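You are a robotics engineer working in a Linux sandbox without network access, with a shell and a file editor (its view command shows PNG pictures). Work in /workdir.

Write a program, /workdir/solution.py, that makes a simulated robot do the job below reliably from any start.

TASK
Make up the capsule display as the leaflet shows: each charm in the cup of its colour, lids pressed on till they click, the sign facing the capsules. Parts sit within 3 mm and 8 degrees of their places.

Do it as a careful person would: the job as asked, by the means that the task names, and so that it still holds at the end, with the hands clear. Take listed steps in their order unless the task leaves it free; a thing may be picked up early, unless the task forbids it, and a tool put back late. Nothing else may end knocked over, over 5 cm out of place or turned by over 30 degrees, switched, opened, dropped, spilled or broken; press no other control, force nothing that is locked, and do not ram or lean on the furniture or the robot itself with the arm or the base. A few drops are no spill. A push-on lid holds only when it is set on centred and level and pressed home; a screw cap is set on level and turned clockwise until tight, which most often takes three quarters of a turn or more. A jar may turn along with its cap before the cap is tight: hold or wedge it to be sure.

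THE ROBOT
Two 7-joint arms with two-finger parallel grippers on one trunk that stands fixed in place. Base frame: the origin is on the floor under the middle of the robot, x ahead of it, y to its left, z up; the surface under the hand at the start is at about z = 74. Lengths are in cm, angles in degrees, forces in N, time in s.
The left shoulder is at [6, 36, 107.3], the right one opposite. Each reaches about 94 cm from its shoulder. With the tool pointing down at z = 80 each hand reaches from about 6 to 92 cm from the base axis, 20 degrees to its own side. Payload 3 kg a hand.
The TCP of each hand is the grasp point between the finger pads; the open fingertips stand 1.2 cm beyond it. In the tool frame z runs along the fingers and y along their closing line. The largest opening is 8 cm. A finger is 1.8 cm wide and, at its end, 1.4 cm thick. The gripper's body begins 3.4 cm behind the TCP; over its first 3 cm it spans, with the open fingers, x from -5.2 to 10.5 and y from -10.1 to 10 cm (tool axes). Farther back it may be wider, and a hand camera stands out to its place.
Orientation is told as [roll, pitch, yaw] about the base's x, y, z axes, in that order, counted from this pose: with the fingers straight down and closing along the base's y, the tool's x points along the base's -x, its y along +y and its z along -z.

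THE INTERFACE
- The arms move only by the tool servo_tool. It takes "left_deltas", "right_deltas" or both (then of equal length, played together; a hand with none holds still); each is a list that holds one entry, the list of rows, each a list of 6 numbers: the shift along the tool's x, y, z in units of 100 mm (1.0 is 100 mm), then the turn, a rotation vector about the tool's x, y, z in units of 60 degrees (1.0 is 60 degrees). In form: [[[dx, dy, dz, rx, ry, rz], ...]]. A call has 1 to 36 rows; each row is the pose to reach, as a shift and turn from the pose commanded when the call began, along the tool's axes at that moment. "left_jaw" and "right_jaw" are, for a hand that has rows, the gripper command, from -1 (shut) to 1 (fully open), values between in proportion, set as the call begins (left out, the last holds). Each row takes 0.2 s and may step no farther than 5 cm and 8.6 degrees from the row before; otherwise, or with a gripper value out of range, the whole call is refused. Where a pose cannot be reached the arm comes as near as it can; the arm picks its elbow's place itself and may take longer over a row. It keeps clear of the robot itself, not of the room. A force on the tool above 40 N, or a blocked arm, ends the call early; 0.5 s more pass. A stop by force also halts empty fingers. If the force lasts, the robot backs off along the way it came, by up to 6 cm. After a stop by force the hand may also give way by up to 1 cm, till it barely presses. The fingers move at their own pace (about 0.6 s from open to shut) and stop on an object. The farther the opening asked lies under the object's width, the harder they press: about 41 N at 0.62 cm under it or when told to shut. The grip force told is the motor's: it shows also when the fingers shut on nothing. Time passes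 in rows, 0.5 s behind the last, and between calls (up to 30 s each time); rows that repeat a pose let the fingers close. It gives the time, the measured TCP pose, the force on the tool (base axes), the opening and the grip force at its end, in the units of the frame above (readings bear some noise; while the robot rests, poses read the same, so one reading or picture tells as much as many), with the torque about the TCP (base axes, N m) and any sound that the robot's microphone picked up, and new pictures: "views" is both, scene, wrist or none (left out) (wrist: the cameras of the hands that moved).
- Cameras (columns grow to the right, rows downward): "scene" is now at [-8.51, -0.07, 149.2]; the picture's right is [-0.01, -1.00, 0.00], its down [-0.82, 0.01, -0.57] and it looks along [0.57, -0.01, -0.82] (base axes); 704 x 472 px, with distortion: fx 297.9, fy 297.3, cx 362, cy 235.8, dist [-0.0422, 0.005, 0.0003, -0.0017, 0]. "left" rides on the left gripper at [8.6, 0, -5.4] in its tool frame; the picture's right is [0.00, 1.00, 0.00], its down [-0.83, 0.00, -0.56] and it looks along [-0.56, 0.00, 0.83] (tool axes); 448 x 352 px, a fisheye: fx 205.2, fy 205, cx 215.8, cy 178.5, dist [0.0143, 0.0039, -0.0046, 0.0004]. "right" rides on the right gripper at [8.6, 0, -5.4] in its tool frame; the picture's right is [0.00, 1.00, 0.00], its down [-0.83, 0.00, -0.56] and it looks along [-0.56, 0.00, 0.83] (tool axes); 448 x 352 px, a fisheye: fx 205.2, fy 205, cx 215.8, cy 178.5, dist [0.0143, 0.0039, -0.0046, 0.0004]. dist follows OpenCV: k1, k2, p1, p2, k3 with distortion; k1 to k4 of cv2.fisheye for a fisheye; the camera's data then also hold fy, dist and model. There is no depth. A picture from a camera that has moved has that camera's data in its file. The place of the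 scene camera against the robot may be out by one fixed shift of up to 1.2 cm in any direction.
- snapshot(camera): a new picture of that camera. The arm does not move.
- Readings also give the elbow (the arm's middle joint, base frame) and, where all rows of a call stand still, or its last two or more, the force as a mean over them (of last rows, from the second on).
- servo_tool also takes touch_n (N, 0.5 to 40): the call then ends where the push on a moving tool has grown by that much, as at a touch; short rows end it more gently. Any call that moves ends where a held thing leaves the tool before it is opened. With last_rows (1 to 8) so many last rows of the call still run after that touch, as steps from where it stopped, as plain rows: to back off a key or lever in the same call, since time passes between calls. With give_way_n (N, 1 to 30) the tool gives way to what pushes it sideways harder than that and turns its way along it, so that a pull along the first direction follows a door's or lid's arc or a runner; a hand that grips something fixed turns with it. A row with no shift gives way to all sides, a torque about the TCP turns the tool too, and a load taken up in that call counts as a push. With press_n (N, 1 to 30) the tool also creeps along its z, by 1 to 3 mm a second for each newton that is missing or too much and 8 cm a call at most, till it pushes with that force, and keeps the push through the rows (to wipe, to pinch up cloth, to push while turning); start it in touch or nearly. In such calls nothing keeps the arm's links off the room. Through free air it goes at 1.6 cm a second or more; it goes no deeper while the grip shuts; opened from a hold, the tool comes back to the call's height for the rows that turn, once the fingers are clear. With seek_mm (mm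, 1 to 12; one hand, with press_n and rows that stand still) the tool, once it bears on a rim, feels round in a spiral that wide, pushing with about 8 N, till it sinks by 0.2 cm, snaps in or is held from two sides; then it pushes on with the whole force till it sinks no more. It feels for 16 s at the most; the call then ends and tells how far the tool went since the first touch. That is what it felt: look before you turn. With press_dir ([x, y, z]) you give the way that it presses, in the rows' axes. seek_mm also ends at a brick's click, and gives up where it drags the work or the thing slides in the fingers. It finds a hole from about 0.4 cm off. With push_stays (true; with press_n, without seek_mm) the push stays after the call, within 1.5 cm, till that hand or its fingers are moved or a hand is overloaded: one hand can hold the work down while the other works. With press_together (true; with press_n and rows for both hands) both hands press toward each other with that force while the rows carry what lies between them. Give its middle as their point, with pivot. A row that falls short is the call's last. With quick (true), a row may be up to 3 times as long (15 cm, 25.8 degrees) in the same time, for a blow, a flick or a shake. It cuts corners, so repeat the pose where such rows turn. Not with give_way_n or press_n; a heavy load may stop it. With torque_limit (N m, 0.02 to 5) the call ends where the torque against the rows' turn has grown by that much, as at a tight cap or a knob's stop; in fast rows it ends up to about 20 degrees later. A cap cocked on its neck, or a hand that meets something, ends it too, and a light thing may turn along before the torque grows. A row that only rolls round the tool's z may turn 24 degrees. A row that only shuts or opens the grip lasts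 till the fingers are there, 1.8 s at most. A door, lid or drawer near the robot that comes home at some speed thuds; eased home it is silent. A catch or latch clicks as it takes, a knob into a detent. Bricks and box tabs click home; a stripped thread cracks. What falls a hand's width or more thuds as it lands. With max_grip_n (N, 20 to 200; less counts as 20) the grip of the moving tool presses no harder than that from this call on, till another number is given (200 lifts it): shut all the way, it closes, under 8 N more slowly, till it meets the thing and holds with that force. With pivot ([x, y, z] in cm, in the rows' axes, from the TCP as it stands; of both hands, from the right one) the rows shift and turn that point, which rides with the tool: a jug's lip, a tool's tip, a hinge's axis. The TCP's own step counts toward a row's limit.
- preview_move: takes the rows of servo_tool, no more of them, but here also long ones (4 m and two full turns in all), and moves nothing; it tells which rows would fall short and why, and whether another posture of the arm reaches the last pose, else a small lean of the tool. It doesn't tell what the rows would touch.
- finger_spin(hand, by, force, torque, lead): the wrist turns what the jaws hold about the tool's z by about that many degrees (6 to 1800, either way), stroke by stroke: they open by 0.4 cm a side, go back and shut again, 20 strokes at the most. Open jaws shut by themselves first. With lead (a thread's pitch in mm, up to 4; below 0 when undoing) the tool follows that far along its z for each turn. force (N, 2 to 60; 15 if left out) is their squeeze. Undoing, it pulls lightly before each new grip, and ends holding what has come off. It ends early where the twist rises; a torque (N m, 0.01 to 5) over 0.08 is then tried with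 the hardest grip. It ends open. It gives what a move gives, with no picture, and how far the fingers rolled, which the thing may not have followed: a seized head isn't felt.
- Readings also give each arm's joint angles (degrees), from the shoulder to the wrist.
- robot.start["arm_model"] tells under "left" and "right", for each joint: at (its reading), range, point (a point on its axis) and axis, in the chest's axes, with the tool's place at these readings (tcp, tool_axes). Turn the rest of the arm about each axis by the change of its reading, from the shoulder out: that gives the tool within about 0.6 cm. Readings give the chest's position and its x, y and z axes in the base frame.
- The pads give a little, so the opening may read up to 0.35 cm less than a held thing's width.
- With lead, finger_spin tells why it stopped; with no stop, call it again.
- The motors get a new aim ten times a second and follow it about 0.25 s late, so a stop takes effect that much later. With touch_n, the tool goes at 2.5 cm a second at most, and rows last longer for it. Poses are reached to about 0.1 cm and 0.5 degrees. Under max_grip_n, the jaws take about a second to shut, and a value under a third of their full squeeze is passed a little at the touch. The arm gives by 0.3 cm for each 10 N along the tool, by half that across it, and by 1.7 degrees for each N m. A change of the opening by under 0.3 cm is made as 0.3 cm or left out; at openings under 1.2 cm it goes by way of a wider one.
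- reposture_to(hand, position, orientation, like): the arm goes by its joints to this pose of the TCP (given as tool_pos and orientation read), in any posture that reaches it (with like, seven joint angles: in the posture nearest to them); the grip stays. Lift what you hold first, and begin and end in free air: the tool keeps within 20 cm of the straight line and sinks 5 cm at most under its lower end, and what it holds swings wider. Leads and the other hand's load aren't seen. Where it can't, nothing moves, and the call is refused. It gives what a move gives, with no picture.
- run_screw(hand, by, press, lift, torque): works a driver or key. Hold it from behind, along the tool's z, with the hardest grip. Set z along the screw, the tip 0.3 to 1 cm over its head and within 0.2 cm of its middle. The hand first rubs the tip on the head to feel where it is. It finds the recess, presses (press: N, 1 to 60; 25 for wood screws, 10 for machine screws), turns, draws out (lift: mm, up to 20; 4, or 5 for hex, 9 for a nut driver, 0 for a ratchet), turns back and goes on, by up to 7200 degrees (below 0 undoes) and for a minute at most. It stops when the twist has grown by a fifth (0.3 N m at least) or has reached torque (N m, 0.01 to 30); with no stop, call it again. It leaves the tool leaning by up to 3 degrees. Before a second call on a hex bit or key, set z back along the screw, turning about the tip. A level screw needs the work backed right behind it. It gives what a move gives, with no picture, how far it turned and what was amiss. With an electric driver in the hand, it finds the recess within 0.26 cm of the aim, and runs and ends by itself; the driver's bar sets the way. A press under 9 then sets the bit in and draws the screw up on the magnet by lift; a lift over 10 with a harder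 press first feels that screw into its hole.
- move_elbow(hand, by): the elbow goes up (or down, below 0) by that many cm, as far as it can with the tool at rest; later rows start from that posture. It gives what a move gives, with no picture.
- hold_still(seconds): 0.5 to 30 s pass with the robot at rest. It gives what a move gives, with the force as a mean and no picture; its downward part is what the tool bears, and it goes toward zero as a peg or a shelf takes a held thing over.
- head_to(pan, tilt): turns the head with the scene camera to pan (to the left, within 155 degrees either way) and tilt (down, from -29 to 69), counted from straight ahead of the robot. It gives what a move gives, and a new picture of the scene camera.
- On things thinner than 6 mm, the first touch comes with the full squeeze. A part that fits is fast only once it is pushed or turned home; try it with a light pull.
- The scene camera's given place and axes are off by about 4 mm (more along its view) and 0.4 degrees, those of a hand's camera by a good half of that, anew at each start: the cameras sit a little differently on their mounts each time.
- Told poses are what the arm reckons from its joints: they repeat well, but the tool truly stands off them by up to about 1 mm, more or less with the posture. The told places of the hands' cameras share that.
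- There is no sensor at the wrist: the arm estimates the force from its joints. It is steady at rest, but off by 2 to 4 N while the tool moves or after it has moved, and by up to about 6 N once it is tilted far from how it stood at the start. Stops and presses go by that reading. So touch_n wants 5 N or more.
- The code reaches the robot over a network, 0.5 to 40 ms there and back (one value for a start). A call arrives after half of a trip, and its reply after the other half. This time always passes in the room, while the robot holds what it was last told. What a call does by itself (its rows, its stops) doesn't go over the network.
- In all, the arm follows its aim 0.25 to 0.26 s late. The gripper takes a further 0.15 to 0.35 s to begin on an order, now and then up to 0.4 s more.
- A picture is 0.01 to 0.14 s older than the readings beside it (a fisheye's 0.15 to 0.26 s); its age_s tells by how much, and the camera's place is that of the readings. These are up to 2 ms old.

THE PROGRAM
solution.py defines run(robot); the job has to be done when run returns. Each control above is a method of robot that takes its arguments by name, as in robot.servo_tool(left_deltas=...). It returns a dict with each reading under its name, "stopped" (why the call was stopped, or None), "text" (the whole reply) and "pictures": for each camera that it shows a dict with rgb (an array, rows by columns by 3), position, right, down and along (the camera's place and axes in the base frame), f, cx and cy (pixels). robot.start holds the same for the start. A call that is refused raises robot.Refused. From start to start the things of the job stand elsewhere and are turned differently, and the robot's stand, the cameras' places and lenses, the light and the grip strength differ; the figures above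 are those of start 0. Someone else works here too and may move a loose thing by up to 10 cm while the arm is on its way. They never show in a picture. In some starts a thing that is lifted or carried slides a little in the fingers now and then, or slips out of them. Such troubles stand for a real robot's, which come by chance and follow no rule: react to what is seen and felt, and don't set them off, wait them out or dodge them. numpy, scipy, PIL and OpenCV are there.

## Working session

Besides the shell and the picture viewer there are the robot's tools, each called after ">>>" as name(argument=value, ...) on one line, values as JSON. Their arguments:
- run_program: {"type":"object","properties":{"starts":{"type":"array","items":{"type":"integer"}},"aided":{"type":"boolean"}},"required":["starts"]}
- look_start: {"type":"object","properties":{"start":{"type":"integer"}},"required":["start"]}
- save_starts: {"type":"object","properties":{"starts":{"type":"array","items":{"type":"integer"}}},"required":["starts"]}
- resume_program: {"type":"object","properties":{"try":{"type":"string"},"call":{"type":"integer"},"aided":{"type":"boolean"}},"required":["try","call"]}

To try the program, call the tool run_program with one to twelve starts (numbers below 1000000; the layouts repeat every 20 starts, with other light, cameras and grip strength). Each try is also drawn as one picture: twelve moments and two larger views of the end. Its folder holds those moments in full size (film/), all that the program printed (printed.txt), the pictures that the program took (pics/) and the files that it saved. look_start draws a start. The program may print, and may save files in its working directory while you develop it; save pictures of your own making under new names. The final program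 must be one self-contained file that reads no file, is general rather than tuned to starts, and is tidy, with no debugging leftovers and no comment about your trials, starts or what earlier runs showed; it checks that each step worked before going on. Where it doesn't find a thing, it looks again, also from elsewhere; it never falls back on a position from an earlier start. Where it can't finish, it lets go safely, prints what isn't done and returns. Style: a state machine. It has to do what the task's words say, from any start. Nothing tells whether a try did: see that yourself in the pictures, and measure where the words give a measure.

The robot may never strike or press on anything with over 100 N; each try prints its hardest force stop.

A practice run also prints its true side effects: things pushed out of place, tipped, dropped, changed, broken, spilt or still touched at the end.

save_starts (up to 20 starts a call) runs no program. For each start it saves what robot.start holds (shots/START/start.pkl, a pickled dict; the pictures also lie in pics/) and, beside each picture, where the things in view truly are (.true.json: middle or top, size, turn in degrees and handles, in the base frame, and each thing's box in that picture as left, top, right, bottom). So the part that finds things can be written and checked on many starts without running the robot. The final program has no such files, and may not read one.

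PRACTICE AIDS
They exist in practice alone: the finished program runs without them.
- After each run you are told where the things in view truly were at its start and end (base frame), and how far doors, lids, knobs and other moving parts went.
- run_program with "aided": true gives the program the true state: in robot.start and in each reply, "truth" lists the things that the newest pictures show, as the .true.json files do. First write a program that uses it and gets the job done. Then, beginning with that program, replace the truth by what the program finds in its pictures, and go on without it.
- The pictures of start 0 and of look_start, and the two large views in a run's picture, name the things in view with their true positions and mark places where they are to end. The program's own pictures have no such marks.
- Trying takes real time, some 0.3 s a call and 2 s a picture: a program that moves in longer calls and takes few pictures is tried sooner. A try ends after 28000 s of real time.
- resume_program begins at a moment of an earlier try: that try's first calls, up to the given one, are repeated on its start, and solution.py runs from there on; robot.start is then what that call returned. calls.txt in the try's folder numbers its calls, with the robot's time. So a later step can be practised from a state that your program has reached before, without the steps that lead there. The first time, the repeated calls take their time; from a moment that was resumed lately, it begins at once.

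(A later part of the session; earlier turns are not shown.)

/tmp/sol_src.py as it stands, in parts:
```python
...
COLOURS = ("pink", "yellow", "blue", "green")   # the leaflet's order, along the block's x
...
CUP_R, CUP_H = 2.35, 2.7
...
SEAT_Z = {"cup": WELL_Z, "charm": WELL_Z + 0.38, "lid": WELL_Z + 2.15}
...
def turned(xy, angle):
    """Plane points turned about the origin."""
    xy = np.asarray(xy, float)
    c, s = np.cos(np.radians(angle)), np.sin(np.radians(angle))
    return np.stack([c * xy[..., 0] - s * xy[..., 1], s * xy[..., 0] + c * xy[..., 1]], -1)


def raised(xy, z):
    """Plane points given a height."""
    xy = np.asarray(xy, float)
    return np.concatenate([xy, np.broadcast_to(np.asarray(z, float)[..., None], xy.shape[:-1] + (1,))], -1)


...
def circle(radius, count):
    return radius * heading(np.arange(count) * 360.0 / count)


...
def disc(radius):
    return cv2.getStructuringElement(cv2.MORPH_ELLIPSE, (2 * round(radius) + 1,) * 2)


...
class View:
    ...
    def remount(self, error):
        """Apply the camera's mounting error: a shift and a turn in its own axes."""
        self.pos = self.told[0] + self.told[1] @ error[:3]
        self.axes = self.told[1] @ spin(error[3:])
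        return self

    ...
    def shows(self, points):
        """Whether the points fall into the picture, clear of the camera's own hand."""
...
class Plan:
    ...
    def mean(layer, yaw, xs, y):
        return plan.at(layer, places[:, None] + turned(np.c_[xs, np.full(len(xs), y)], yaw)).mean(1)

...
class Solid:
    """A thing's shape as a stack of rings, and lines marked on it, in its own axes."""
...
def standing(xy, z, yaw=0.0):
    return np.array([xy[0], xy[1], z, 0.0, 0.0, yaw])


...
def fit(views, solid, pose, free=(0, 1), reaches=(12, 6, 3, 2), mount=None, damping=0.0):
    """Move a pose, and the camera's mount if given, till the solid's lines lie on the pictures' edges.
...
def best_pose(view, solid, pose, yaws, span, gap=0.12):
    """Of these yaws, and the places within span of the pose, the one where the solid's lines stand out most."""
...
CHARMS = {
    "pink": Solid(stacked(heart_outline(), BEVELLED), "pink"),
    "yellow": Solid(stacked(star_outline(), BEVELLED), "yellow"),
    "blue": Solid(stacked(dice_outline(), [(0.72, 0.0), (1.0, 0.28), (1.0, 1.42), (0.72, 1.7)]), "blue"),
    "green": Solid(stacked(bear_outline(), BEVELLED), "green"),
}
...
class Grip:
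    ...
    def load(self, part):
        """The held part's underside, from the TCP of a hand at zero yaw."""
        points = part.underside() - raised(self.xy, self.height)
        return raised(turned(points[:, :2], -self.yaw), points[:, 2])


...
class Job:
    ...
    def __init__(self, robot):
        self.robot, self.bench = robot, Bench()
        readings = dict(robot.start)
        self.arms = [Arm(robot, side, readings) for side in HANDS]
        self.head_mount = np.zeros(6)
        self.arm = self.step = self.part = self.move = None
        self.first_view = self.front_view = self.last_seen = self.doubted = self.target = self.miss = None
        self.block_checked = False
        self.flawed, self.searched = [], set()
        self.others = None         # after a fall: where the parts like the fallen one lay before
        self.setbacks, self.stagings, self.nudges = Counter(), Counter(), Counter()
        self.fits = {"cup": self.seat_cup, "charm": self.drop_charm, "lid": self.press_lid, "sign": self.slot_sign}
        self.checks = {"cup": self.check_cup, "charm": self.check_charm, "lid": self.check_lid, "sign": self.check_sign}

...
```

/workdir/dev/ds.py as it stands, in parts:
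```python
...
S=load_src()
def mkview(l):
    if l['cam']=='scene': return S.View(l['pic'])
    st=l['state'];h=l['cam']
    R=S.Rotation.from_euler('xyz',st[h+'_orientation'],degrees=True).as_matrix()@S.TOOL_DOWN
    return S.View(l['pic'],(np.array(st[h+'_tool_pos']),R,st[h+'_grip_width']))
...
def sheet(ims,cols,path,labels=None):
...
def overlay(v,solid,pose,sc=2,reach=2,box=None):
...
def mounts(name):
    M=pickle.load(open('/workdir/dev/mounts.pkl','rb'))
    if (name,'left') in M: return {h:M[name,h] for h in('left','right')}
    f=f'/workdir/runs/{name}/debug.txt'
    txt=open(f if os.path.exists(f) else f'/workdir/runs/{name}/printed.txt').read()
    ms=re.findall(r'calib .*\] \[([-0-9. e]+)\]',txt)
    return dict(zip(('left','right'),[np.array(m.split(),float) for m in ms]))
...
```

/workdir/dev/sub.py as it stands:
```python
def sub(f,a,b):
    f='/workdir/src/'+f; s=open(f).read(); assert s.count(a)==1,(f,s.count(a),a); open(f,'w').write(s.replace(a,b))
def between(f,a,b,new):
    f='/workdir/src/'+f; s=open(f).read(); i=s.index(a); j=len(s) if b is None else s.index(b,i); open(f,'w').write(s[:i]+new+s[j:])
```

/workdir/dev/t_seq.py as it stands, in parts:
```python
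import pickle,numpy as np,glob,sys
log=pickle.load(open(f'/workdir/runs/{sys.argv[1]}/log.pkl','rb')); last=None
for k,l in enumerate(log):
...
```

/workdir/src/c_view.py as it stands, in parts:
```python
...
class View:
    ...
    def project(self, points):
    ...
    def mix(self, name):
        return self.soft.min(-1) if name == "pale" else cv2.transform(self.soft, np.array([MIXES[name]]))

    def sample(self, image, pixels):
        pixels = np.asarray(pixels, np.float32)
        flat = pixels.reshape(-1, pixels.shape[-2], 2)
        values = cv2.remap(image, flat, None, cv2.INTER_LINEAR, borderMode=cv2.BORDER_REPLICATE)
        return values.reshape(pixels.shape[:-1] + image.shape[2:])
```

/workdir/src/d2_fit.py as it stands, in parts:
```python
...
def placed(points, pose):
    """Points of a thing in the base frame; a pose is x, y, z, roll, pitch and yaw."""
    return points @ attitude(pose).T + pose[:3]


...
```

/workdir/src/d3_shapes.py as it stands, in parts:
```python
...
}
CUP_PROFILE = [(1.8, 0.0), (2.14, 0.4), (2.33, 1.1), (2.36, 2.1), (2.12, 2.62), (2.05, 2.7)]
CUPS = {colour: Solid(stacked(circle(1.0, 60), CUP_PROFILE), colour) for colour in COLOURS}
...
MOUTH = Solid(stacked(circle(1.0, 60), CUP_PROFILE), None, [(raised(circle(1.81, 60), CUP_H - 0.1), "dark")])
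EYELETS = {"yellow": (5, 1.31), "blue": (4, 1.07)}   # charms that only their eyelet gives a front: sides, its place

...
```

View /workdir/v/a.png

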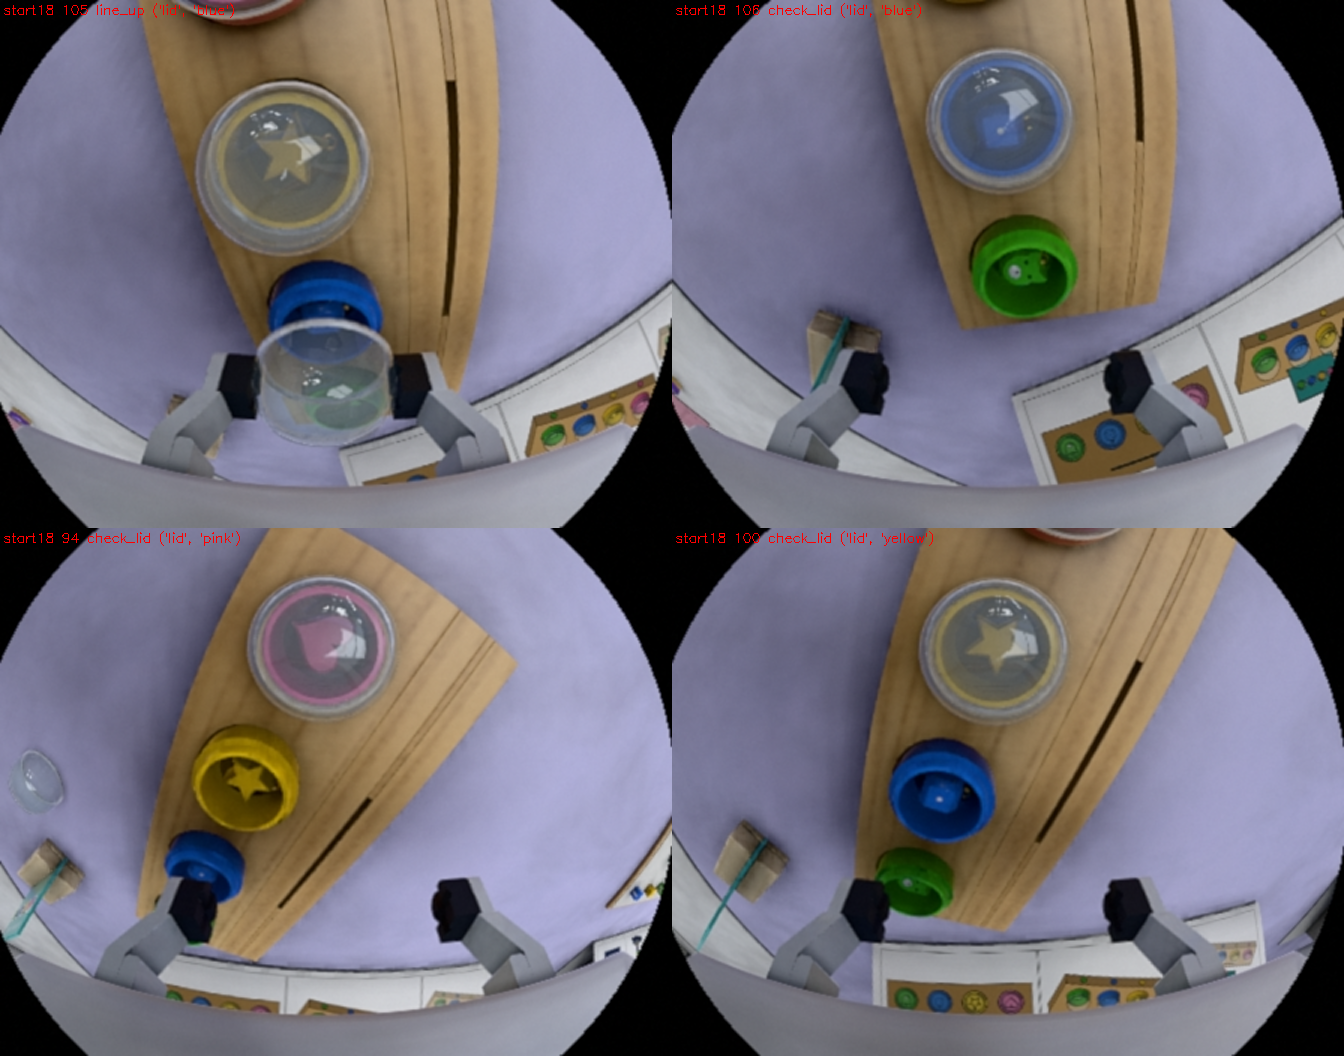

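```bash
cd /workdir && cat src/d2_fit.py; sed -n 1,105p src/c_view.py | grep -n "def \|class " ; cat dev/ds.py; cat dev/t_in.py | head -30
```

```text
# ---------------------------------------------------------------------------- measuring things
# Mixes of red, green and blue that are high on a thing and low beside it.
MIXES = {"pink": (1.0, -1.0, 0.0), "yellow": (0.7, 0.3, -0.9), "blue": (-1.0, 0.1, 0.8), "green": (-0.4, 1.0, -0.6),
         "teal": (-1.0, 0.7, 0.3), "clear": (-1.2, 3.0, -1.6), "dark": (-0.4, -0.4, -0.2), "bright": (0.4, 0.4, 0.2)}


class Solid:
    """A thing's shape as a stack of rings, and lines marked on it, in its own axes."""

    def __init__(self, rings, colour, marks=()):
        rings = np.array([0 * rings[0] + rings[0].mean(0), *rings, 0 * rings[-1] + rings[-1].mean(0)])
        self.rings, self.colour = rings, colour
        self.along = np.roll(rings, -1, 1) - rings
        self.middles = rings + self.along / 2
        self.normals = unit(np.cross(self.along[:-1] + self.along[1:], np.diff(self.middles, axis=0)))
        self.marks = [(line + (np.roll(line, -1, 0) - line) / 2, np.roll(line, -1, 0) - line, mix) for line, mix in marks]

    def edges(self, eye):
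        """The lines seen from the eye: their points, directions, outward sides and colour mix."""
        lines = [(points, along, np.cross(along, (0, 0, 1.0)), mix) for points, along, mix in self.marks]
        if self.colour:
            facing = np.sum(self.normals * (eye - self.middles[:-1]), -1) > 0
            rim = facing[:-1] != facing[1:]
            outward = self.normals[:-1] + self.normals[1:]
            lines.append((self.middles[1:-1][rim], self.along[1:-1][rim], outward[rim], self.colour))
        return lines


def stacked(outline, profile):
    return [raised(np.asarray(outline) * scale, z) for scale, z in profile]


def polygon(corners, spacing):
    """Evenly spaced points round a polygon."""
    corners = np.asarray(corners, float)
    return np.vstack([np.linspace(a, b, max(1, round(np.linalg.norm(b - a) / spacing)), endpoint=False)
                      for a, b in zip(corners, np.roll(corners, -1, 0))])


def rectangle(half, spacing):
    return polygon(np.array(half) * [(1, -1), (1, 1), (-1, 1), (-1, -1)], spacing)


def well_place(colour):
    return np.array([(COLOURS.index(colour) - 1.5) * WELL_PITCH, WELL_Y])


def block_solid(empty_wells=COLOURS, slot=True):
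    marks = [(raised(well_place(colour) + circle(WELL_R, 40), BLOCK_H), "dark") for colour in empty_wells]
    marks += [(raised(rectangle(SLOT_HALF, 0.3) + (0, SLOT_Y), BLOCK_H), "dark")] * slot
    return Solid(stacked(rectangle(BLOCK_HALF, 0.5), [(1, 0), (1, BLOCK_H)]), "yellow", marks)


def placed(points, pose):
    """Points of a thing in the base frame; a pose is x, y, z, roll, pitch and yaw."""
    return points @ attitude(pose).T + pose[:3]


def attitude(pose):
    return Rotation.from_euler("xyz", pose[3:], degrees=True).as_matrix()


def standing(xy, z, yaw=0.0):
    return np.array([xy[0], xy[1], z, 0.0, 0.0, yaw])


def trace(view, solid, pose, reach):
    """Search across each line of the solid for its edge in the picture."""
    found, steps = [], np.arange(-reach - 1.0, reach + 1.01, 0.5)
    eye = (view.pos - pose[:3]) @ attitude(pose)
    for points, along, outward, mix in solid.edges(eye):
        pixels = view.project(placed(points, pose))
        across = unit(view.project(placed(points + 0.01 * along, pose)) - pixels)[:, ::-1] * (1, -1)
        across *= np.sign(np.sum(across * (view.project(placed(points + 0.01 * outward, pose)) - pixels), 1))[:, None]
        shown = view.shows(placed(points, pose))
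        if not shown.any():
            continue
        points, pixels, across = points[shown], pixels[shown], across[shown]
        levels = view.sample(view.mix(mix), pixels[:, None] + steps[:, None] * across[:, None])
        fall = -ndimage.gaussian_filter1d(levels, max(1.4, reach / 3), axis=1, order=1, mode="nearest")
        rows = np.arange(len(points))
        peak = 2 + np.argmax(fall[:, 2:-2] * (1 - 0.4 * (steps[2:-2] / reach) ** 2), 1)
        before, top, after = fall[rows, peak - 1], fall[rows, peak], fall[rows, peak + 1]
        offset = steps[peak] + 0.5 * np.clip((after - before) / np.maximum(4 * top - 2 * before - 2 * after, 1e-6), -1, 1)
        weight = np.clip(top / max(np.percentile(top, 75), 1.0), 0.0, 1.0)
        found.append(np.c_[points, across, np.sum(pixels * across, 1) + offset, weight, top])
    return np.vstack(found) if found else np.zeros((0, 8))


def fit(views, solid, pose, free=(0, 1), reaches=(12, 6, 3, 2), mount=None, damping=0.0):
    """Move a pose, and the camera's mount if given, till the solid's lines lie on the pictures' edges.

    Damping keeps a shift that the lines hardly bear on from drifting.
    Gives the pose and the share of the lines that then lie on a clear edge.
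    """
    pose, free = np.array(pose, float), list(free)

    def misses(values):
        pose[free] = values[:len(free)]
        if mount is not None:
            mount[:] = values[len(free):]
            for view in views:
                view.remount(mount)
        return np.concatenate([np.sum(view.project(placed(e[:, :3], pose)) * e[:, 3:5], 1) - e[:, 5]
                               for view, e in zip(views, edges)])

    def costs(values, scale):
        miss = misses(values) / scale
        pulls = [] if mount is None else 0.5 * values[len(free):] / MOUNT_SPREAD
        return np.r_[np.sign(miss) * np.sqrt(np.log1p(miss ** 2) * found[:, 6]), pulls, damping * (values - start)[:2] / reach]

    for reach in reaches:
        edges = [trace(view, solid, pose, reach) for view in views]
        found = np.vstack(edges)
        if len(found) < 12:
            return pose, 0.0
        start = pose[free] if mount is None else np.r_[pose[free], mount]
        miss = misses(least_squares(costs, start, args=(max(0.6, reach / 4),), x_scale="jac", max_nfev=12, ftol=1e-4).x)
    return pose, float(np.mean((np.abs(miss) < 0.9) & (found[:, 7] > 0.8)))


def best_pose(view, solid, pose, yaws, span, gap=0.12):
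    """Of these yaws, and the places within span of the pose, the one where the solid's lines stand out most."""
    shifts = grid(*[np.linspace(-span, span, 2 * round(span / gap) + 1)] * 2, 0.0)
    best = -np.inf, pose
    for yaw in yaws:
        trial, score = np.r_[pose[:5], yaw], 0.0
        for points, _, outward, mix in solid.edges((view.pos - pose[:3]) @ attitude(trial)):
            step = gap * unit(outward * (1, 1, 0))
            inside, outside = (view.sample(view.mix(mix), view.project(placed(p, trial) + shifts[:, None]))
                               for p in (points - step, points + step))
            score = score + np.cbrt(inside - outside).mean(1)
        if score.max() > best[0]:
            best = score.max(), trial + np.r_[shifts[score.argmax()], 0, 0, 0]
    return best[1]
4:class View:
7:    def __init__(self, picture, tool=None):
26:    def remount(self, error):
32:    def project(self, points):
46:    def rays(self, pixels):
59:    def on_level(self, pixels, z):
65:    def shows(self, points):
75:    def without(self, solids):
86:    def tint(self):
98:    def mix(self, name):
101:    def sample(self, image, pixels):
import pickle,glob,sys,os,time
import numpy as np, cv2
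def load_src(*names):
    g={}
    src=''.join(open(f).read() for f in sorted(glob.glob('/workdir/src/*.py')))
    import types
    m=types.ModuleType('sol'); sys.modules['sol']=m
    open('/tmp/sol_src.py','w').write(src)
    exec(compile(src,'/tmp/sol_src.py','exec'),m.__dict__)
    return m
S=load_src()
def mkview(l):
    if l['cam']=='scene': return S.View(l['pic'])
    st=l['state'];h=l['cam']
    R=S.Rotation.from_euler('xyz',st[h+'_orientation'],degrees=True).as_matrix()@S.TOOL_DOWN
    return S.View(l['pic'],(np.array(st[h+'_tool_pos']),R,st[h+'_grip_width']))
def logs(pat): return {os.path.basename(os.path.dirname(f)):pickle.load(open(f,'rb')) for f in sorted(glob.glob(f'/workdir/runs/{pat}/log.pkl'))}
def sheet(ims,cols,path,labels=None):
    h=max(i.shape[0] for i in ims);w=max(i.shape[1] for i in ims); out=[]
    for k,i in enumerate(ims):
        if i.ndim==2: i=np.dstack([i]*3)
        o=np.zeros((h,w,3),np.uint8); o[:i.shape[0],:i.shape[1]]=np.clip(i,0,255)
        if labels: cv2.putText(o,str(labels[k]),(3,14),0,0.45,(255,0,0),1)
        out.append(o)
    while len(out)%cols: out.append(out[0]*0)
    cv2.imwrite(path,np.vstack([np.hstack(out[k:k+cols]) for k in range(0,len(out),cols)])[...,::-1])
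def crop(v,P,r,sc):
    c=v.project(P); M=np.array([[sc,0,(r-c[0])*sc],[0,sc,(r-c[1])*sc]],float)
    return cv2.warpAffine(v.rgb,M,(int(2*r*sc),int(2*r*sc)),flags=cv2.INTER_CUBIC), (lambda uv:(np.asarray(uv)-c+r)*sc)
def starts():
    out={}
    for s in range(20):
        st=pickle.load(open(f'/workdir/shots/{s}/start.pkl','rb'))
        import json
        f=glob.glob(f'/workdir/shots/{s}/**/*scene*.true.json',recursive=True)[0]
        T=json.load(open(f)); out[s]=(st,T)
    return out
def draw(v,im,P,col,closed=True,sc=1,off=(0,0)):
    cv2.polylines(im,[np.rint(((v.project(P)-off)+0.5)*sc*8-4).astype(np.int32)],closed,col,1,cv2.LINE_AA,3)
def calib(log,hand,verbose=False):
    ls=[l for l in log if l['cam']==hand and l['tag'] in('block','high')]; vs=[mkview(l) for l in ls]
    tb=[t for t in log[0]['truth'] if 'block' in t['name']][0]
    m=np.zeros(6); pose=S.standing(np.array(tb['centre'][:2])+[0.5,-0.5],74,tb['yaw']+1)
    pose,q=S.fit(vs,S.block_solid(),pose,(0,1,5),(20,12))
    pose,q=S.fit(vs,S.block_solid(),pose,(0,1,5),(10,6,3,2),mount=m)
    return m,pose,q,vs,tb
def overlay(v,solid,pose,sc=2,reach=2,box=None):
    im=cv2.resize(np.clip(v.rgb*(150/np.median(v.rgb)),0,255).astype(np.uint8),None,fx=sc,fy=sc,interpolation=cv2.INTER_CUBIC)
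    e=S.trace(v,solid,pose,reach); uv=v.project(S.placed(e[:,:3],pose)); d=e[:,5]-(uv*e[:,3:5]).sum(1)
    for p,n,dd,w in zip(uv,e[:,3:5],d,e[:,6]):
        cv2.circle(im,tuple(np.rint(((p+.5)*sc-.5)*4).astype(int)),3,(255,0,0) if abs(dd)>0.9 else (0,0,0) if w<0.2 else (0,255,255),-1,cv2.LINE_AA,2)
    if box:
        c=v.project(S.placed(solid.rings.mean((0,1)),pose))*sc; M=np.array([[1,0,box*sc-c[0]],[0,1,box*sc-c[1]]])
        im=cv2.warpAffine(im,np.rint(M),(2*box*sc,2*box*sc))
    return im
import re
def mounts(name):
    M=pickle.load(open('/workdir/dev/mounts.pkl','rb'))
    if (name,'left') in M: return {h:M[name,h] for h in('left','right')}
    f=f'/workdir/runs/{name}/debug.txt'
    txt=open(f if os.path.exists(f) else f'/workdir/runs/{name}/printed.txt').read()
    ms=re.findall(r'calib .*\] \[([-0-9. e]+)\]',txt)
    return dict(zip(('left','right'),[np.array(m.split(),float) for m in ms]))
def nadirs(pat,word,far=2.5):
    "views with a thing whose name holds word (on the table) nearly under the camera"
    out=[]
    for f in sorted(glob.glob(f'/workdir/runs/{pat}/log.pkl')):
        name=f.split('/')[-2]; log=pickle.load(open(f,'rb')); M=mounts(name)
        for k,l in enumerate(log):
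            if l['cam']=='scene' or not l['truth'] or l['cam'] not in M: continue
            for t in l['truth']:
                if word in t['name'] and t['foot_top_z'][0]<74.1 and np.linalg.norm(np.array(t['centre'][:2])-l['pic']['position'][:2])<far and l['pic']['position'][2]<94:
                    v=mkview(l).remount(M[l['cam']])
                    if v.shows(S.raised(t['centre'][:2]+S.circle(2.6,12),75)).all(): out.append((f'{name[4:]}:{k}',v,t))
    return out
from ds import *
np.set_printoptions(precision=2,suppress=True)
ims=[];lab=[]
for name,log in logs(sys.argv[1]).items():
    M=mounts(name)
    for k,l in enumerate(log):
        if l['cam']!='scene' and l['tag'].split()[0] in('drop_charm','check_charm') and l['state'][l['cam']+'_grip_width']>7:
            v=mkview(l).remount(M[l['cam']]); col=l['tag'].split("'")[3]
            t=[t for t in l['truth'] if {'pink':'heart','yellow':'star','blue':'dice','green':'bear'}[col] in t['name']][0]
            b=[t for t in l['truth'] if 'block' in t['name']][0]
            w=S.placed(S.raised(S.well_place(col),0),S.standing(b['centre'],74,b['yaw']))
            cup=min([t for t in l['truth'] if 'cup' in t['name']],key=lambda t:np.linalg.norm(t['centre'][:2]-w[:2]))
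            pc,qc=S.fit([v],S.MOUTH,S.standing(w,S.WELL_Z),(0,1),(6,3,2))
            p,q=S.measure_charm(v,col,pc[:2],75.75)
            off={'pink':-0.09,'yellow':0.12,'blue':0,'green':0.05}[col]
            print(name,col,'cup',pc[:2]-cup['centre'][:2],round(qc,2),'cup-well',cup['centre'][:2]-w[:2],'charm-cup true',np.array(t['centre'][:2])-cup['centre'][:2],'meas',p[:2]+S.turned((0,off),p[5])-pc[:2],'yaw',round(S.wrap(p[5]-t['yaw']),1),'q',round(q,2),t['foot_top_z'],cup['foot_top_z'])
            ims.append(overlay(v,S.CHARMS[col],p,4,2,36)); lab.append(f'{name[4:]} {col} {q:.2f}')
sheet(ims[:20],5,'/workdir/v/in.png',lab)
```

```bash
cd /workdir && cat > dev/t_thru.py <<'EOF'
from ds import *
np.set_printoptions(precision=2,suppress=True)
ims=[];lab=[];E=[]
for f in sorted(glob.glob(f'/workdir/runs/{sys.argv[1]}/log.pkl')):
    name=f.split('/')[-2]; log=pickle.load(open(f,'rb')); M=mounts(name)
    for k,l in enumerate(log):
        if l['cam'] in M and l['tag'].split()[0]=='check_lid' and l['truth']:
            v=mkview(l).remount(M[l['cam']]); col=l['tag'].split("'")[3]
            t=[t for t in l['truth'] if {'pink':'heart','yellow':'star','blue':'dice','green':'bear'}[col]+' charm' in t['name']]
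            if not t or not 76.2<t[0]['centre'][2]<76.8: continue
            t=t[0]; off={'pink':-0.09,'yellow':0.12,'blue':0,'green':0.05}[col]
            tp=S.standing(t['centre'][:2]-S.turned((0,off),t['yaw']),S.SEAT_Z['charm'],t['yaw'])
            cup=min([u for u in l['truth'] if 'cup' in u['name']],key=lambda u:np.linalg.norm(np.subtract(u['centre'],t['centre'])[:2]))
            pc,qc=S.fit([v],S.MOUTH,S.standing(np.add(cup['centre'][:2],(0.1,-0.1)),S.WELL_Z),(0,1),(6,3,2))
            pl,ql=S.fit([v],S.LID_RING,S.standing(np.add(cup['centre'][:2],(0.1,-0.1)),S.SEAT_Z['lid']),(0,1,2),(6,3,2))
            p=S.best_pose(v,S.CHARMS[col],tp+(0.15,-0.2,0,0,0,3),tp[5]+3+np.arange(-12,13,6.0),0.6)
            p,q=S.fit([v],S.CHARMS[col],p,(0,1,5),(4,2))
            E.append(np.r_[(p-tp)[[0,1,5]],q,pc[:2]-cup['centre'][:2],qc,pl[:2]-cup['centre'][:2],pl[2]-S.SEAT_Z['lid'],ql])
            print(name[1:],col[:2],E[-1])
            ims.append(overlay(v,S.CHARMS[col],p,3,2,36)); lab.append(f'{name[4:]} {q:.2f}')
E=np.array(E); print(E.mean(0),E.std(0))
sheet(ims[-24:],6,'/workdir/v/a.png',lab)
EOF
cd dev && python t_thru.py '01[5-8]_*'
```

```text
16_start0 pi [-0.11  0.03  0.23  0.52  0.02  0.05  0.98  0.12  0.15 -0.35  0.68]
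16_start0 ye [-0.01  0.07  0.33  0.71  0.04  0.1   0.98  0.1  -0.11 -0.77  0.75]
16_start0 bl [-0.01  0.13 -2.26  0.85  0.27  0.02  0.33  0.07 -0.05 -0.4   0.57]
16_start0 gr [-0.04  0.21 -5.14  0.32  0.3   0.05  0.42  0.1  -0.18 -0.58  0.78]
16_start7 pi [ 0.14  0.07 -1.92  0.57  0.2   0.03  0.9   0.22 -0.48 -1.41  0.37]
16_start7 ye [ 0.08  0.15 -0.02  0.84 -0.02  0.09  0.97  0.01  0.13 -1.44  0.7 ]
16_start7 bl [ 0.08  0.1   7.42  0.65  0.29  0.02  0.35  0.23 -0.3  -1.87  0.37]
17_start3 pi [  0.7   -0.04 -21.13   0.36   0.02   0.04   1.     0.13  -0.39  -1.61
   0.48]
17_start3 ye [-0.04 -0.04 -0.5   0.61  0.02 -0.05  1.    0.08 -0.13 -1.59  1.  ]
17_start3 bl [ 0.   -0.03 -0.15  0.9  -0.   -0.01  1.    0.14 -0.17 -2.22  0.78]
17_start3 bl [-0.03  0.05 -3.95  0.69  0.25 -0.15  0.38  0.16 -0.45 -1.49  0.45]
17_start3 gr [ 0.19  0.   12.88  0.45 -0.09 -0.08  0.88 -0.11 -0.05 -0.54  0.9 ]
17_start3 gr [-0.07  0.17 -8.    0.5   0.19 -0.05  0.35 -0.02 -0.01 -1.68  1.  ]
17_start9 pi [-0.09 -0.01  0.6   0.8  -0.12 -0.01  1.    0.28  0.09 -2.64  0.35]
17_start9 pi [-0.13  0.05 -2.15  0.55 -0.02  0.06  0.98  0.41  0.31 -1.46  0.48]
17_start9 ye [-0.09  0.01 -0.61  0.74 -0.07  0.08  0.87 -0.09  0.05 -0.45  0.77]
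17_start9 ye [-0.05  0.08  0.64  0.64 -0.02  0.06  0.97  0.15 -0.11 -0.76  0.87]
17_start9 bl [-0.11  0.06  0.89  1.   -0.09  0.08  1.    0.24 -0.01 -0.64  0.22]
17_start9 bl [-0.08  0.01  2.6   0.62  0.28  0.04  0.43  0.05  0.18 -0.42  0.62]
17_start9 gr [-0.12  0.03  2.97  0.65 -0.06  0.06  1.   -0.07  0.04 -0.42  0.98]
17_start9 gr [-0.06  0.15 -6.14  0.4   0.19 -0.02  0.43 -0.03  0.11 -1.6   0.98]
18_start18 pi [-0.01  0.05  2.34  0.55 -0.02  0.06  0.98  0.29 -0.21 -1.7   0.43]
18_start18 ye [ 0.07  0.01  0.39  0.64  0.02  0.02  0.98  0.17  0.03 -1.6   0.97]
18_start18 bl [-0.16  0.15 -1.66  0.58  0.19 -0.21  0.4   0.35 -0.37 -1.55  0.48]
18_start18 gr [-0.1   0.11 -7.63  0.52  0.07 -0.22  0.4   0.1  -0.02 -1.65  1.  ]
18_start6 pi [-0.16  0.18 -2.11  0.52 -0.09  0.13  0.98  0.05 -0.36 -1.96  0.48]
18_start6 ye [-0.11  0.13  0.37  0.74 -0.06  0.08  0.98  0.02  0.   -1.67  1.  ]
18_start6 bl [-0.08  0.13 -0.05  0.65  0.02 -0.16  0.38  0.31 -0.24 -1.61  0.35]
18_start6 gr [-0.19  0.18  5.16  0.67 -0.04  0.09  1.    0.1   0.04 -1.64  1.  ]
[-0.02  0.08 -0.92  0.63  0.06  0.01  0.77  0.12 -0.09 -1.3   0.68] [0.16 0.07 5.62 0.16 0.13 0.09 0.28 0.13 0.2  0.61 0.25]
```

View /workdir/v/a.png

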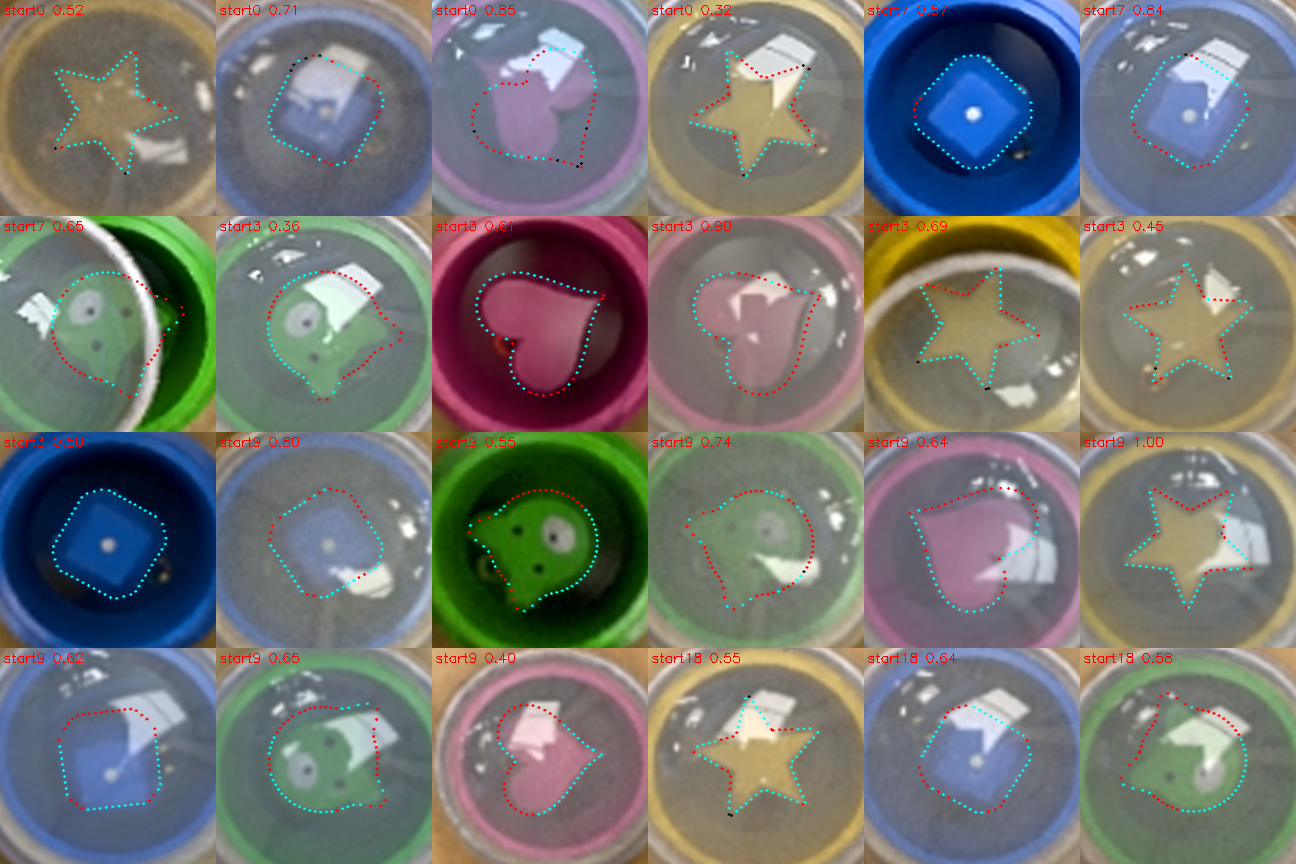

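```bash
cd /workdir && sed -n 1,32p src/c_view.py; sed -n 65,105p src/c_view.py; cat src/b_geom.py | grep -A2 "^def " | grep -v "^--" | head -60
```

```text
# ---------------------------------------------------------------------------- cameras
class View:
    """A picture together with the lens and the place of the camera that took it."""

    def __init__(self, picture, tool=None):
        self.rgb = picture["rgb"]
        self.soft = cv2.GaussianBlur(self.rgb.astype(np.float32), (0, 0), 0.7)
        self.size = np.array(self.rgb.shape[1::-1])
        self.focal = np.array([picture["f"], picture.get("fy", picture["f"])], float)
        self.centre = np.array([picture["cx"], picture["cy"]], float)
        self.dist = np.array(picture.get("dist", np.zeros(5)), float)
        self.fisheye = picture.get("model") == "fisheye"
        self.tool = tool
        told = np.column_stack([picture["right"], picture["down"], picture["along"]])
        self.told = np.array(picture["position"], float), Rotation.from_matrix(told).as_matrix()
        self.pos, self.axes = self.told
        self.hidden = np.zeros(self.size[::-1], bool)
        if tool is not None:
            pos, axes, width = tool
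            joints = [[(x, side * (width / 2 + y), z) for z, *ys in FINGER[k:k + 2] for y in ys for x in (-1.0, 1.0)]
                      for side in (1, -1) for k in range(len(FINGER) - 1)]
            self.hidden = self.without(pos + np.array(joints) @ axes.T).hidden

    def remount(self, error):
        """Apply the camera's mounting error: a shift and a turn in its own axes."""
        self.pos = self.told[0] + self.told[1] @ error[:3]
        self.axes = self.told[1] @ spin(error[3:])
        return self

    def project(self, points):
    def shows(self, points):
        """Whether the points fall into the picture, clear of the camera's own hand."""
        points = np.asarray(points, float)
        pixels, rays = self.project(points), points - self.pos
        ahead = rays @ self.axes[:, 2] / np.linalg.norm(rays, axis=-1)
        shown = np.all((pixels >= 3) & (pixels <= self.size - 4), -1) & (ahead > FIELD)
        cell = np.clip(np.rint(pixels).astype(int), 0, self.size - 1)
        shown &= ~self.hidden[cell[..., 1], cell[..., 0]]
        return shown if self.tool is None else shown & (rays @ self.tool[1] @ BODY_SIGHT > 0)

    def without(self, solids):
        """The same view with the convex solids, each given by points on it, masked out."""
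        mask = np.zeros(self.size[::-1], np.uint8)
        for points in solids:
            pixels = np.clip(self.project(points), -2000, 2000)
            cv2.fillConvexPoly(mask, cv2.convexHull(pixels.reshape(-1, 2).astype(np.int32)), 1)
        view = copy.copy(self)
        view.hidden = self.hidden | (cv2.dilate(mask, disc(3)) > 0)
        return view

    @cached_property
    def tint(self):
        """Each pixel's colour against the table's, as logarithms of red and blue over green."""
        logs = np.log(self.soft + 15.0)
        tint = logs[..., ::2] - logs[..., 1:2]
        some = cv2.blur(tint, (5, 5))[::3, ::3][logs[::3, ::3, 1] > np.log(65.0)]
        some = some[(some[:, 0] > -0.08) & (some.sum(1) > 0.09) & (np.abs(some - LILAC).max(1) < 0.15)]
        table = np.median(some, 0) if len(some) > 200 else LILAC
        for _ in range(4):
            near = some[np.linalg.norm(some - table, axis=1) < 0.04]
            table = near.mean(0) if len(near) > 200 else table
        return (tint - table).astype(np.float32)

    def mix(self, name):
        return self.soft.min(-1) if name == "pale" else cv2.transform(self.soft, np.array([MIXES[name]]))

    def sample(self, image, pixels):
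        pixels = np.asarray(pixels, np.float32)
        flat = pixels.reshape(-1, pixels.shape[-2], 2)
        values = cv2.remap(image, flat, None, cv2.INTER_LINEAR, borderMode=cv2.BORDER_REPLICATE)
        return values.reshape(pixels.shape[:-1] + image.shape[2:])
def wrap(angle):
    return (angle + 180.0) % 360.0 - 180.0

def unit(vectors):
    return vectors / (np.linalg.norm(vectors, axis=-1, keepdims=True) + 1e-12)

def heading(angle):
    a = np.radians(angle)
    return np.stack([np.cos(a), np.sin(a)], -1)
def turned(xy, angle):
    """Plane points turned about the origin."""
    xy = np.asarray(xy, float)
def raised(xy, z):
    """Plane points given a height."""
    xy = np.asarray(xy, float)
def spin(vector):
    return Rotation.from_rotvec(vector, degrees=True).as_matrix()

def tool_axes(yaw, pitch=0.0):
    """The axes of a hand that points down, turned by yaw and leant about its closing line."""
    return spin([0, 0, yaw]) @ spin([0, pitch, 0]) @ TOOL_DOWN
def circle(radius, count):
    return radius * heading(np.arange(count) * 360.0 / count)

def grid(xs, ys, z):
    return np.array([(x, y, z) for x in xs for y in ys], float)

def disc(radius):
    return cv2.getStructuringElement(cv2.MORPH_ELLIPSE, (2 * round(radius) + 1,) * 2)
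```

```bash
cd /workdir/dev && cat > ed.py <<'EOF'
from sub import *
sub('c_view.py','''        view = copy.copy(self)
        view.hidden = self.hidden | (cv2.dilate(mask, disc(3)) > 0)
        return view
''','''        return self.masked(mask)

    def without_glare(self, points):
        """The same view with all masked out that is much whiter than most of these points."""
        pale = self.mix("pale")
        return self.masked(pale > 1.3 * np.median(self.sample(pale, self.project(points))))

    def masked(self, mask):
        view = copy.copy(self)
        view.hidden = self.hidden | (cv2.dilate(mask.astype(np.uint8), disc(3)) > 0)
        return view
''')
sub('d3_shapes.py','''EYELETS =''','''NECKS = {colour: Solid(MOUTH.rings[1:-1], None, [(raised(circle(2.05, 60), CUP_H - 0.1), colour)]) for colour in COLOURS}
EYELETS =''')
EOF
python ed.py; cat > t_thru.py <<'EOF'
from ds import *
np.set_printoptions(precision=2,suppress=True,linewidth=200)
ims=[];lab=[];E=[]
for f in sorted(glob.glob(f'/workdir/runs/{sys.argv[1]}/log.pkl')):
    name=f.split('/')[-2]; log=pickle.load(open(f,'rb')); M=mounts(name)
    for k,l in enumerate(log):
        if l['cam'] in M and l['tag'].split()[0]=='check_lid' and l['truth']:
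            v=mkview(l).remount(M[l['cam']]); col=l['tag'].split("'")[3]
            t=[t for t in l['truth'] if {'pink':'heart','yellow':'star','blue':'dice','green':'bear'}[col]+' charm' in t['name']]
            if not t or not 76.2<t[0]['centre'][2]<76.8: continue
            t=t[0]; off={'pink':-0.09,'yellow':0.12,'blue':0,'green':0.05}[col]
            tp=S.standing(t['centre'][:2]-S.turned((0,off),t['yaw']),S.SEAT_Z['charm'],t['yaw'])
            cup=min([u for u in l['truth'] if 'cup' in u['name']],key=lambda u:np.linalg.norm(np.subtract(u['centre'],t['centre'])[:2]))
            lid=[u for u in l['truth'] if 'lid' in u['name'] and np.linalg.norm(np.subtract(u['centre'],t['centre'])[:2])<3]
            g=S.standing(np.add(cup['centre'][:2],(0.1,-0.1)),S.WELL_Z)
            pc,qc=S.fit([v],S.NECKS[col],g,(0,1),(5,3,2))
            c=v.without_glare(S.raised(g[:2]+S.circle(1.3,16),77.5))
            p=S.best_pose(v,S.CHARMS[col],tp+(0.15,-0.2,0,0,0,1),[tp[5]+1],0.6)
            p,q=S.fit([c],S.CHARMS[col],p,(0,1),(4,2))
            ec=pc[:2]-cup['centre'][:2]
            E.append(np.r_[(p-tp)[:2]-ec,q,ec,qc])
            print(name[1:],col[:2],E[-1],lid[0]['centre'][2] if lid else None)
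            im=overlay(c,S.CHARMS[col],p,3,2,56); ims.append(im); lab.append(f'{name[4:]} {q:.2f}')
E=np.array(E); print(E.mean(0),E.std(0))
sheet(ims[-12:],4,'/workdir/v/a.png',lab[-12:])
EOF
python t_thru.py '01[5-8]_*'
```

```text
16_start0 pi [-0.11 -0.    0.5  -0.    0.03  0.88] 78.9
16_start0 ye [-0.03 -0.07  0.75  0.01  0.15  0.82] 78.9
16_start0 bl [-0.04  0.05  0.81  0.02  0.07  1.  ] 78.9
16_start0 gr [-0.13  0.11  0.35  0.02  0.1   0.97] 78.9
16_start7 pi [-0.06  0.    0.63  0.19  0.06  0.97] 78.9
16_start7 ye [ 0.15  0.11  0.83 -0.08  0.05  0.72] 78.9
16_start7 bl [ 0.05 -0.08  0.94  0.05  0.16  1.  ] 78.9
17_start3 pi [0.78 0.2  0.33 0.   0.06 1.  ] 78.9
17_start3 ye [-0.05  0.01  0.62 -0.01 -0.03  0.9 ] 78.9
17_start3 bl [-0.15  0.12  0.    0.18 -0.08  0.38] None
17_start3 bl [-0.06  0.23  0.78 -0.    0.02  1.  ] 78.9
17_start3 gr [-0.04  0.06  0.65  0.04  0.07  0.47] 78.8
17_start3 gr [ 0.06  0.1   0.59 -0.14  0.07  0.98] 78.9
17_start9 pi [-0.17  0.14  0.    0.08 -0.1   0.35] None
17_start9 pi [-0.09 -0.07  0.4  -0.05  0.05  1.  ] 78.9
17_start9 ye [ 0.06  0.21  0.69 -0.15 -0.21  0.33] 78.8
17_start9 ye [ 0.02  0.04  0.72 -0.07  0.05  0.85] 78.9
17_start9 bl [-0.22 -0.02  0.    0.13  0.06  0.32] None
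17_start9 bl [-0.06 -0.03  0.65 -0.02  0.05  1.  ] 78.9
17_start9 gr [-0.2  -0.11  0.    0.11  0.15  0.48] None
17_start9 gr [-0.    0.15  0.45 -0.1   0.01  0.98] 78.9
18_start18 pi [ 0.04  0.    0.7  -0.05  0.07  1.  ] 78.9
18_start18 ye [ 0.09 -0.01  0.59 -0.01  0.03  0.9 ] 78.9
18_start18 bl [-0.2   0.11  0.63  0.03  0.04  1.  ] 78.9
18_start18 gr [ 0.01  0.05  0.64 -0.06  0.07  1.  ] 78.9
18_start6 pi [-0.02  0.1   0.57 -0.1   0.15  1.  ] 78.9
18_start6 ye [-0.03  0.05  0.75 -0.08  0.1   0.97] 78.9
18_start6 bl [ 0.02  0.03  0.81 -0.11  0.12  1.  ] 78.9
18_start6 gr [-0.15  0.09  0.62 -0.06  0.11  1.  ] 78.9
[-0.02  0.05  0.55 -0.01  0.05  0.84] [0.18 0.09 0.26 0.09 0.08 0.24]
```

```bash
cd /workdir/dev && sed -i 's/im=overlay(c,S.CHARMS\[col\],p,3,2,56); ims.append(im); lab.append(f.{name\[4:\]} {q:.2f}.)/if col in("blue","green") and lid and lid[0]["centre"][2]==78.9: im=overlay(c,S.CHARMS[col],p,4,2,34); ims.append(im); lab.append(f"{name[4:]} {E[-1][:3]}")/' t_thru.py && python t_thru.py '01[5-8]_*' >/dev/null
```

```text
(no output)
```

View /workdir/v/a.png

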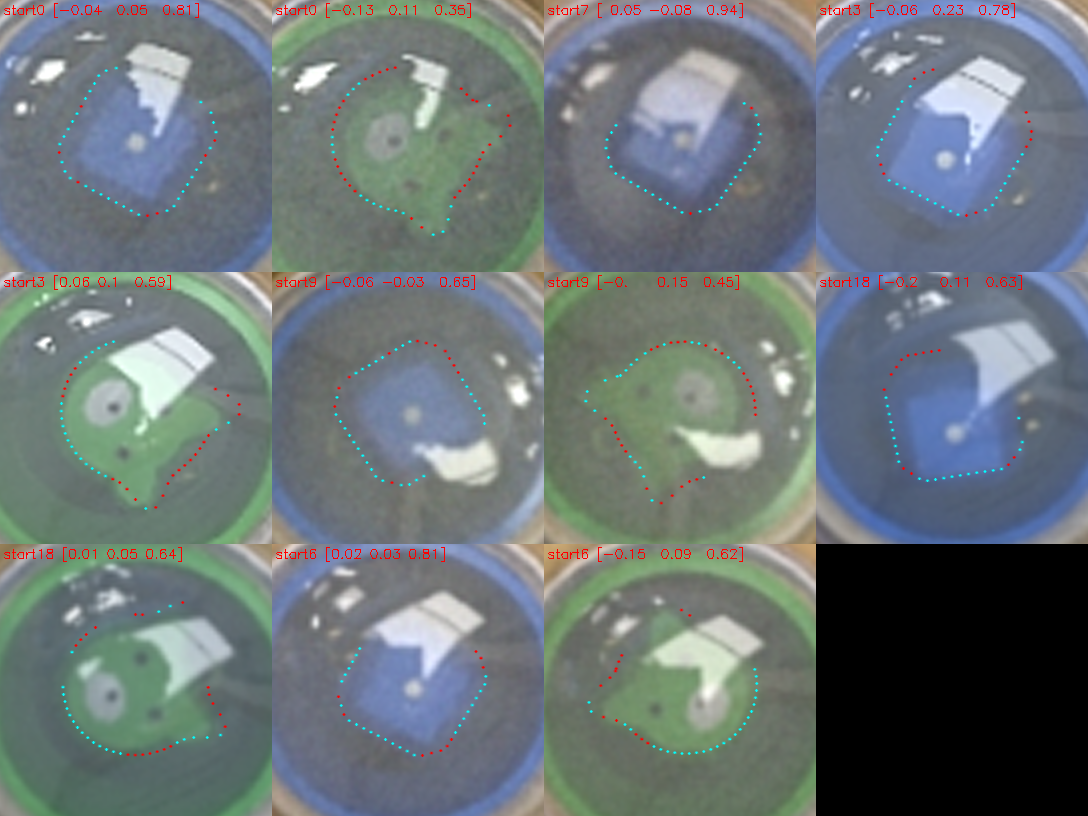

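```bash
cd /workdir/dev && cat > ed.py <<'EOF'
from sub import *
sub('d3_shapes.py','''CUP_PROFILE =''','''FACES = {colour: Solid(solid.rings[1:-1], None, [(solid.rings[-2], colour)]) for colour, solid in CHARMS.items()}
CUP_PROFILE =''')
EOF
python ed.py; sed -i 's/S.CHARMS\[col\]/S.FACES[col]/g; s/^            print(name.*/            if lid and lid[0]["centre"][2]==78.9: print(name[1:],col[:2],E[-1][:3],end=" | ")\n            else: E.pop(); continue/' t_thru.py && python t_thru.py '01[5-8]_*'
```

```text
16_start0 pi [-0.06  0.01  0.7 ] | 16_start0 ye [-0.02 -0.08  0.84] | 16_start0 bl [-0.04  0.07  0.71] | 16_start0 gr [-0.04  0.06  0.48] | 16_start7 pi [-0.02 -0.06  0.95] | 16_start7 ye [0.17 0.08 0.75] | 16_start7 bl [ 0.25 -0.3   0.61] | 17_start3 pi [0.82 0.17 0.35] | 17_start3 ye [-0.03 -0.02  0.85] | 17_start3 bl [0.02 0.04 0.62] | 17_start3 gr [0.05 0.02 0.67] | 17_start9 pi [-0.05 -0.09  0.91] | 17_start9 ye [0.02 0.02 0.8 ] | 17_start9 bl [-0.13  0.01  0.78] | 17_start9 gr [0.04 0.07 0.67] | 18_start18 pi [ 0.12 -0.    0.94] | 18_start18 ye [ 0.06 -0.04  0.83] | 18_start18 bl [-0.02  0.04  0.84] | 18_start18 gr [ 0.   -0.02  0.82] | 18_start6 pi [-0.04  0.02  0.97] | 18_start6 ye [-0.02  0.04  0.86] | 18_start6 bl [0.06 0.02 0.81] | 18_start6 gr [-0.08  0.07  0.88] | [ 0.05  0.01  0.77 -0.03  0.07  0.95] [0.18 0.09 0.15 0.07 0.05 0.07]
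```

```bash
cd /workdir/dev && cat > ed.py <<'EOF'
from sub import *
sub('d2_fit.py','''            score = score + np.cbrt(inside - outside).mean(1)''','''            score = score + (np.cbrt(inside - outside) * view.shows(placed(points, trial) + shifts[:, None])).mean(1)''')
EOF
python ed.py; sed -i 's/p=S.best_pose(v,/p=S.best_pose(c,/' t_thru.py; python t_thru.py '01[5-8]_*'
```

```text
16_start0 pi [-0.06  0.01  0.7 ] | 16_start0 ye [-0.02 -0.08  0.84] | 16_start0 bl [-0.04  0.07  0.71] | 16_start0 gr [-0.04  0.06  0.48] | 16_start7 pi [-0.02 -0.06  0.95] | 16_start7 ye [0.17 0.08 0.75] | 16_start7 bl [ 0.25 -0.3   0.64] | 17_start3 pi [0.81 0.17 0.34] | 17_start3 ye [-0.03 -0.02  0.85] | 17_start3 bl [0.17 0.08 0.63] | 17_start3 gr [0.05 0.02 0.67] | 17_start9 pi [-0.05 -0.09  0.91] | 17_start9 ye [0.02 0.02 0.8 ] | 17_start9 bl [-0.13  0.01  0.76] | 17_start9 gr [0.04 0.07 0.67] | 18_start18 pi [ 0.12 -0.    0.94] | 18_start18 ye [ 0.06 -0.04  0.83] | 18_start18 bl [-0.02  0.04  0.84] | 18_start18 gr [ 0.   -0.02  0.82] | 18_start6 pi [-0.04  0.02  0.97] | 18_start6 ye [-0.02  0.04  0.86] | 18_start6 bl [0.06 0.04 0.82] | 18_start6 gr [-0.08  0.07  0.88] | [ 0.05  0.01  0.77 -0.03  0.07  0.95] [0.18 0.09 0.15 0.07 0.05 0.07]
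```

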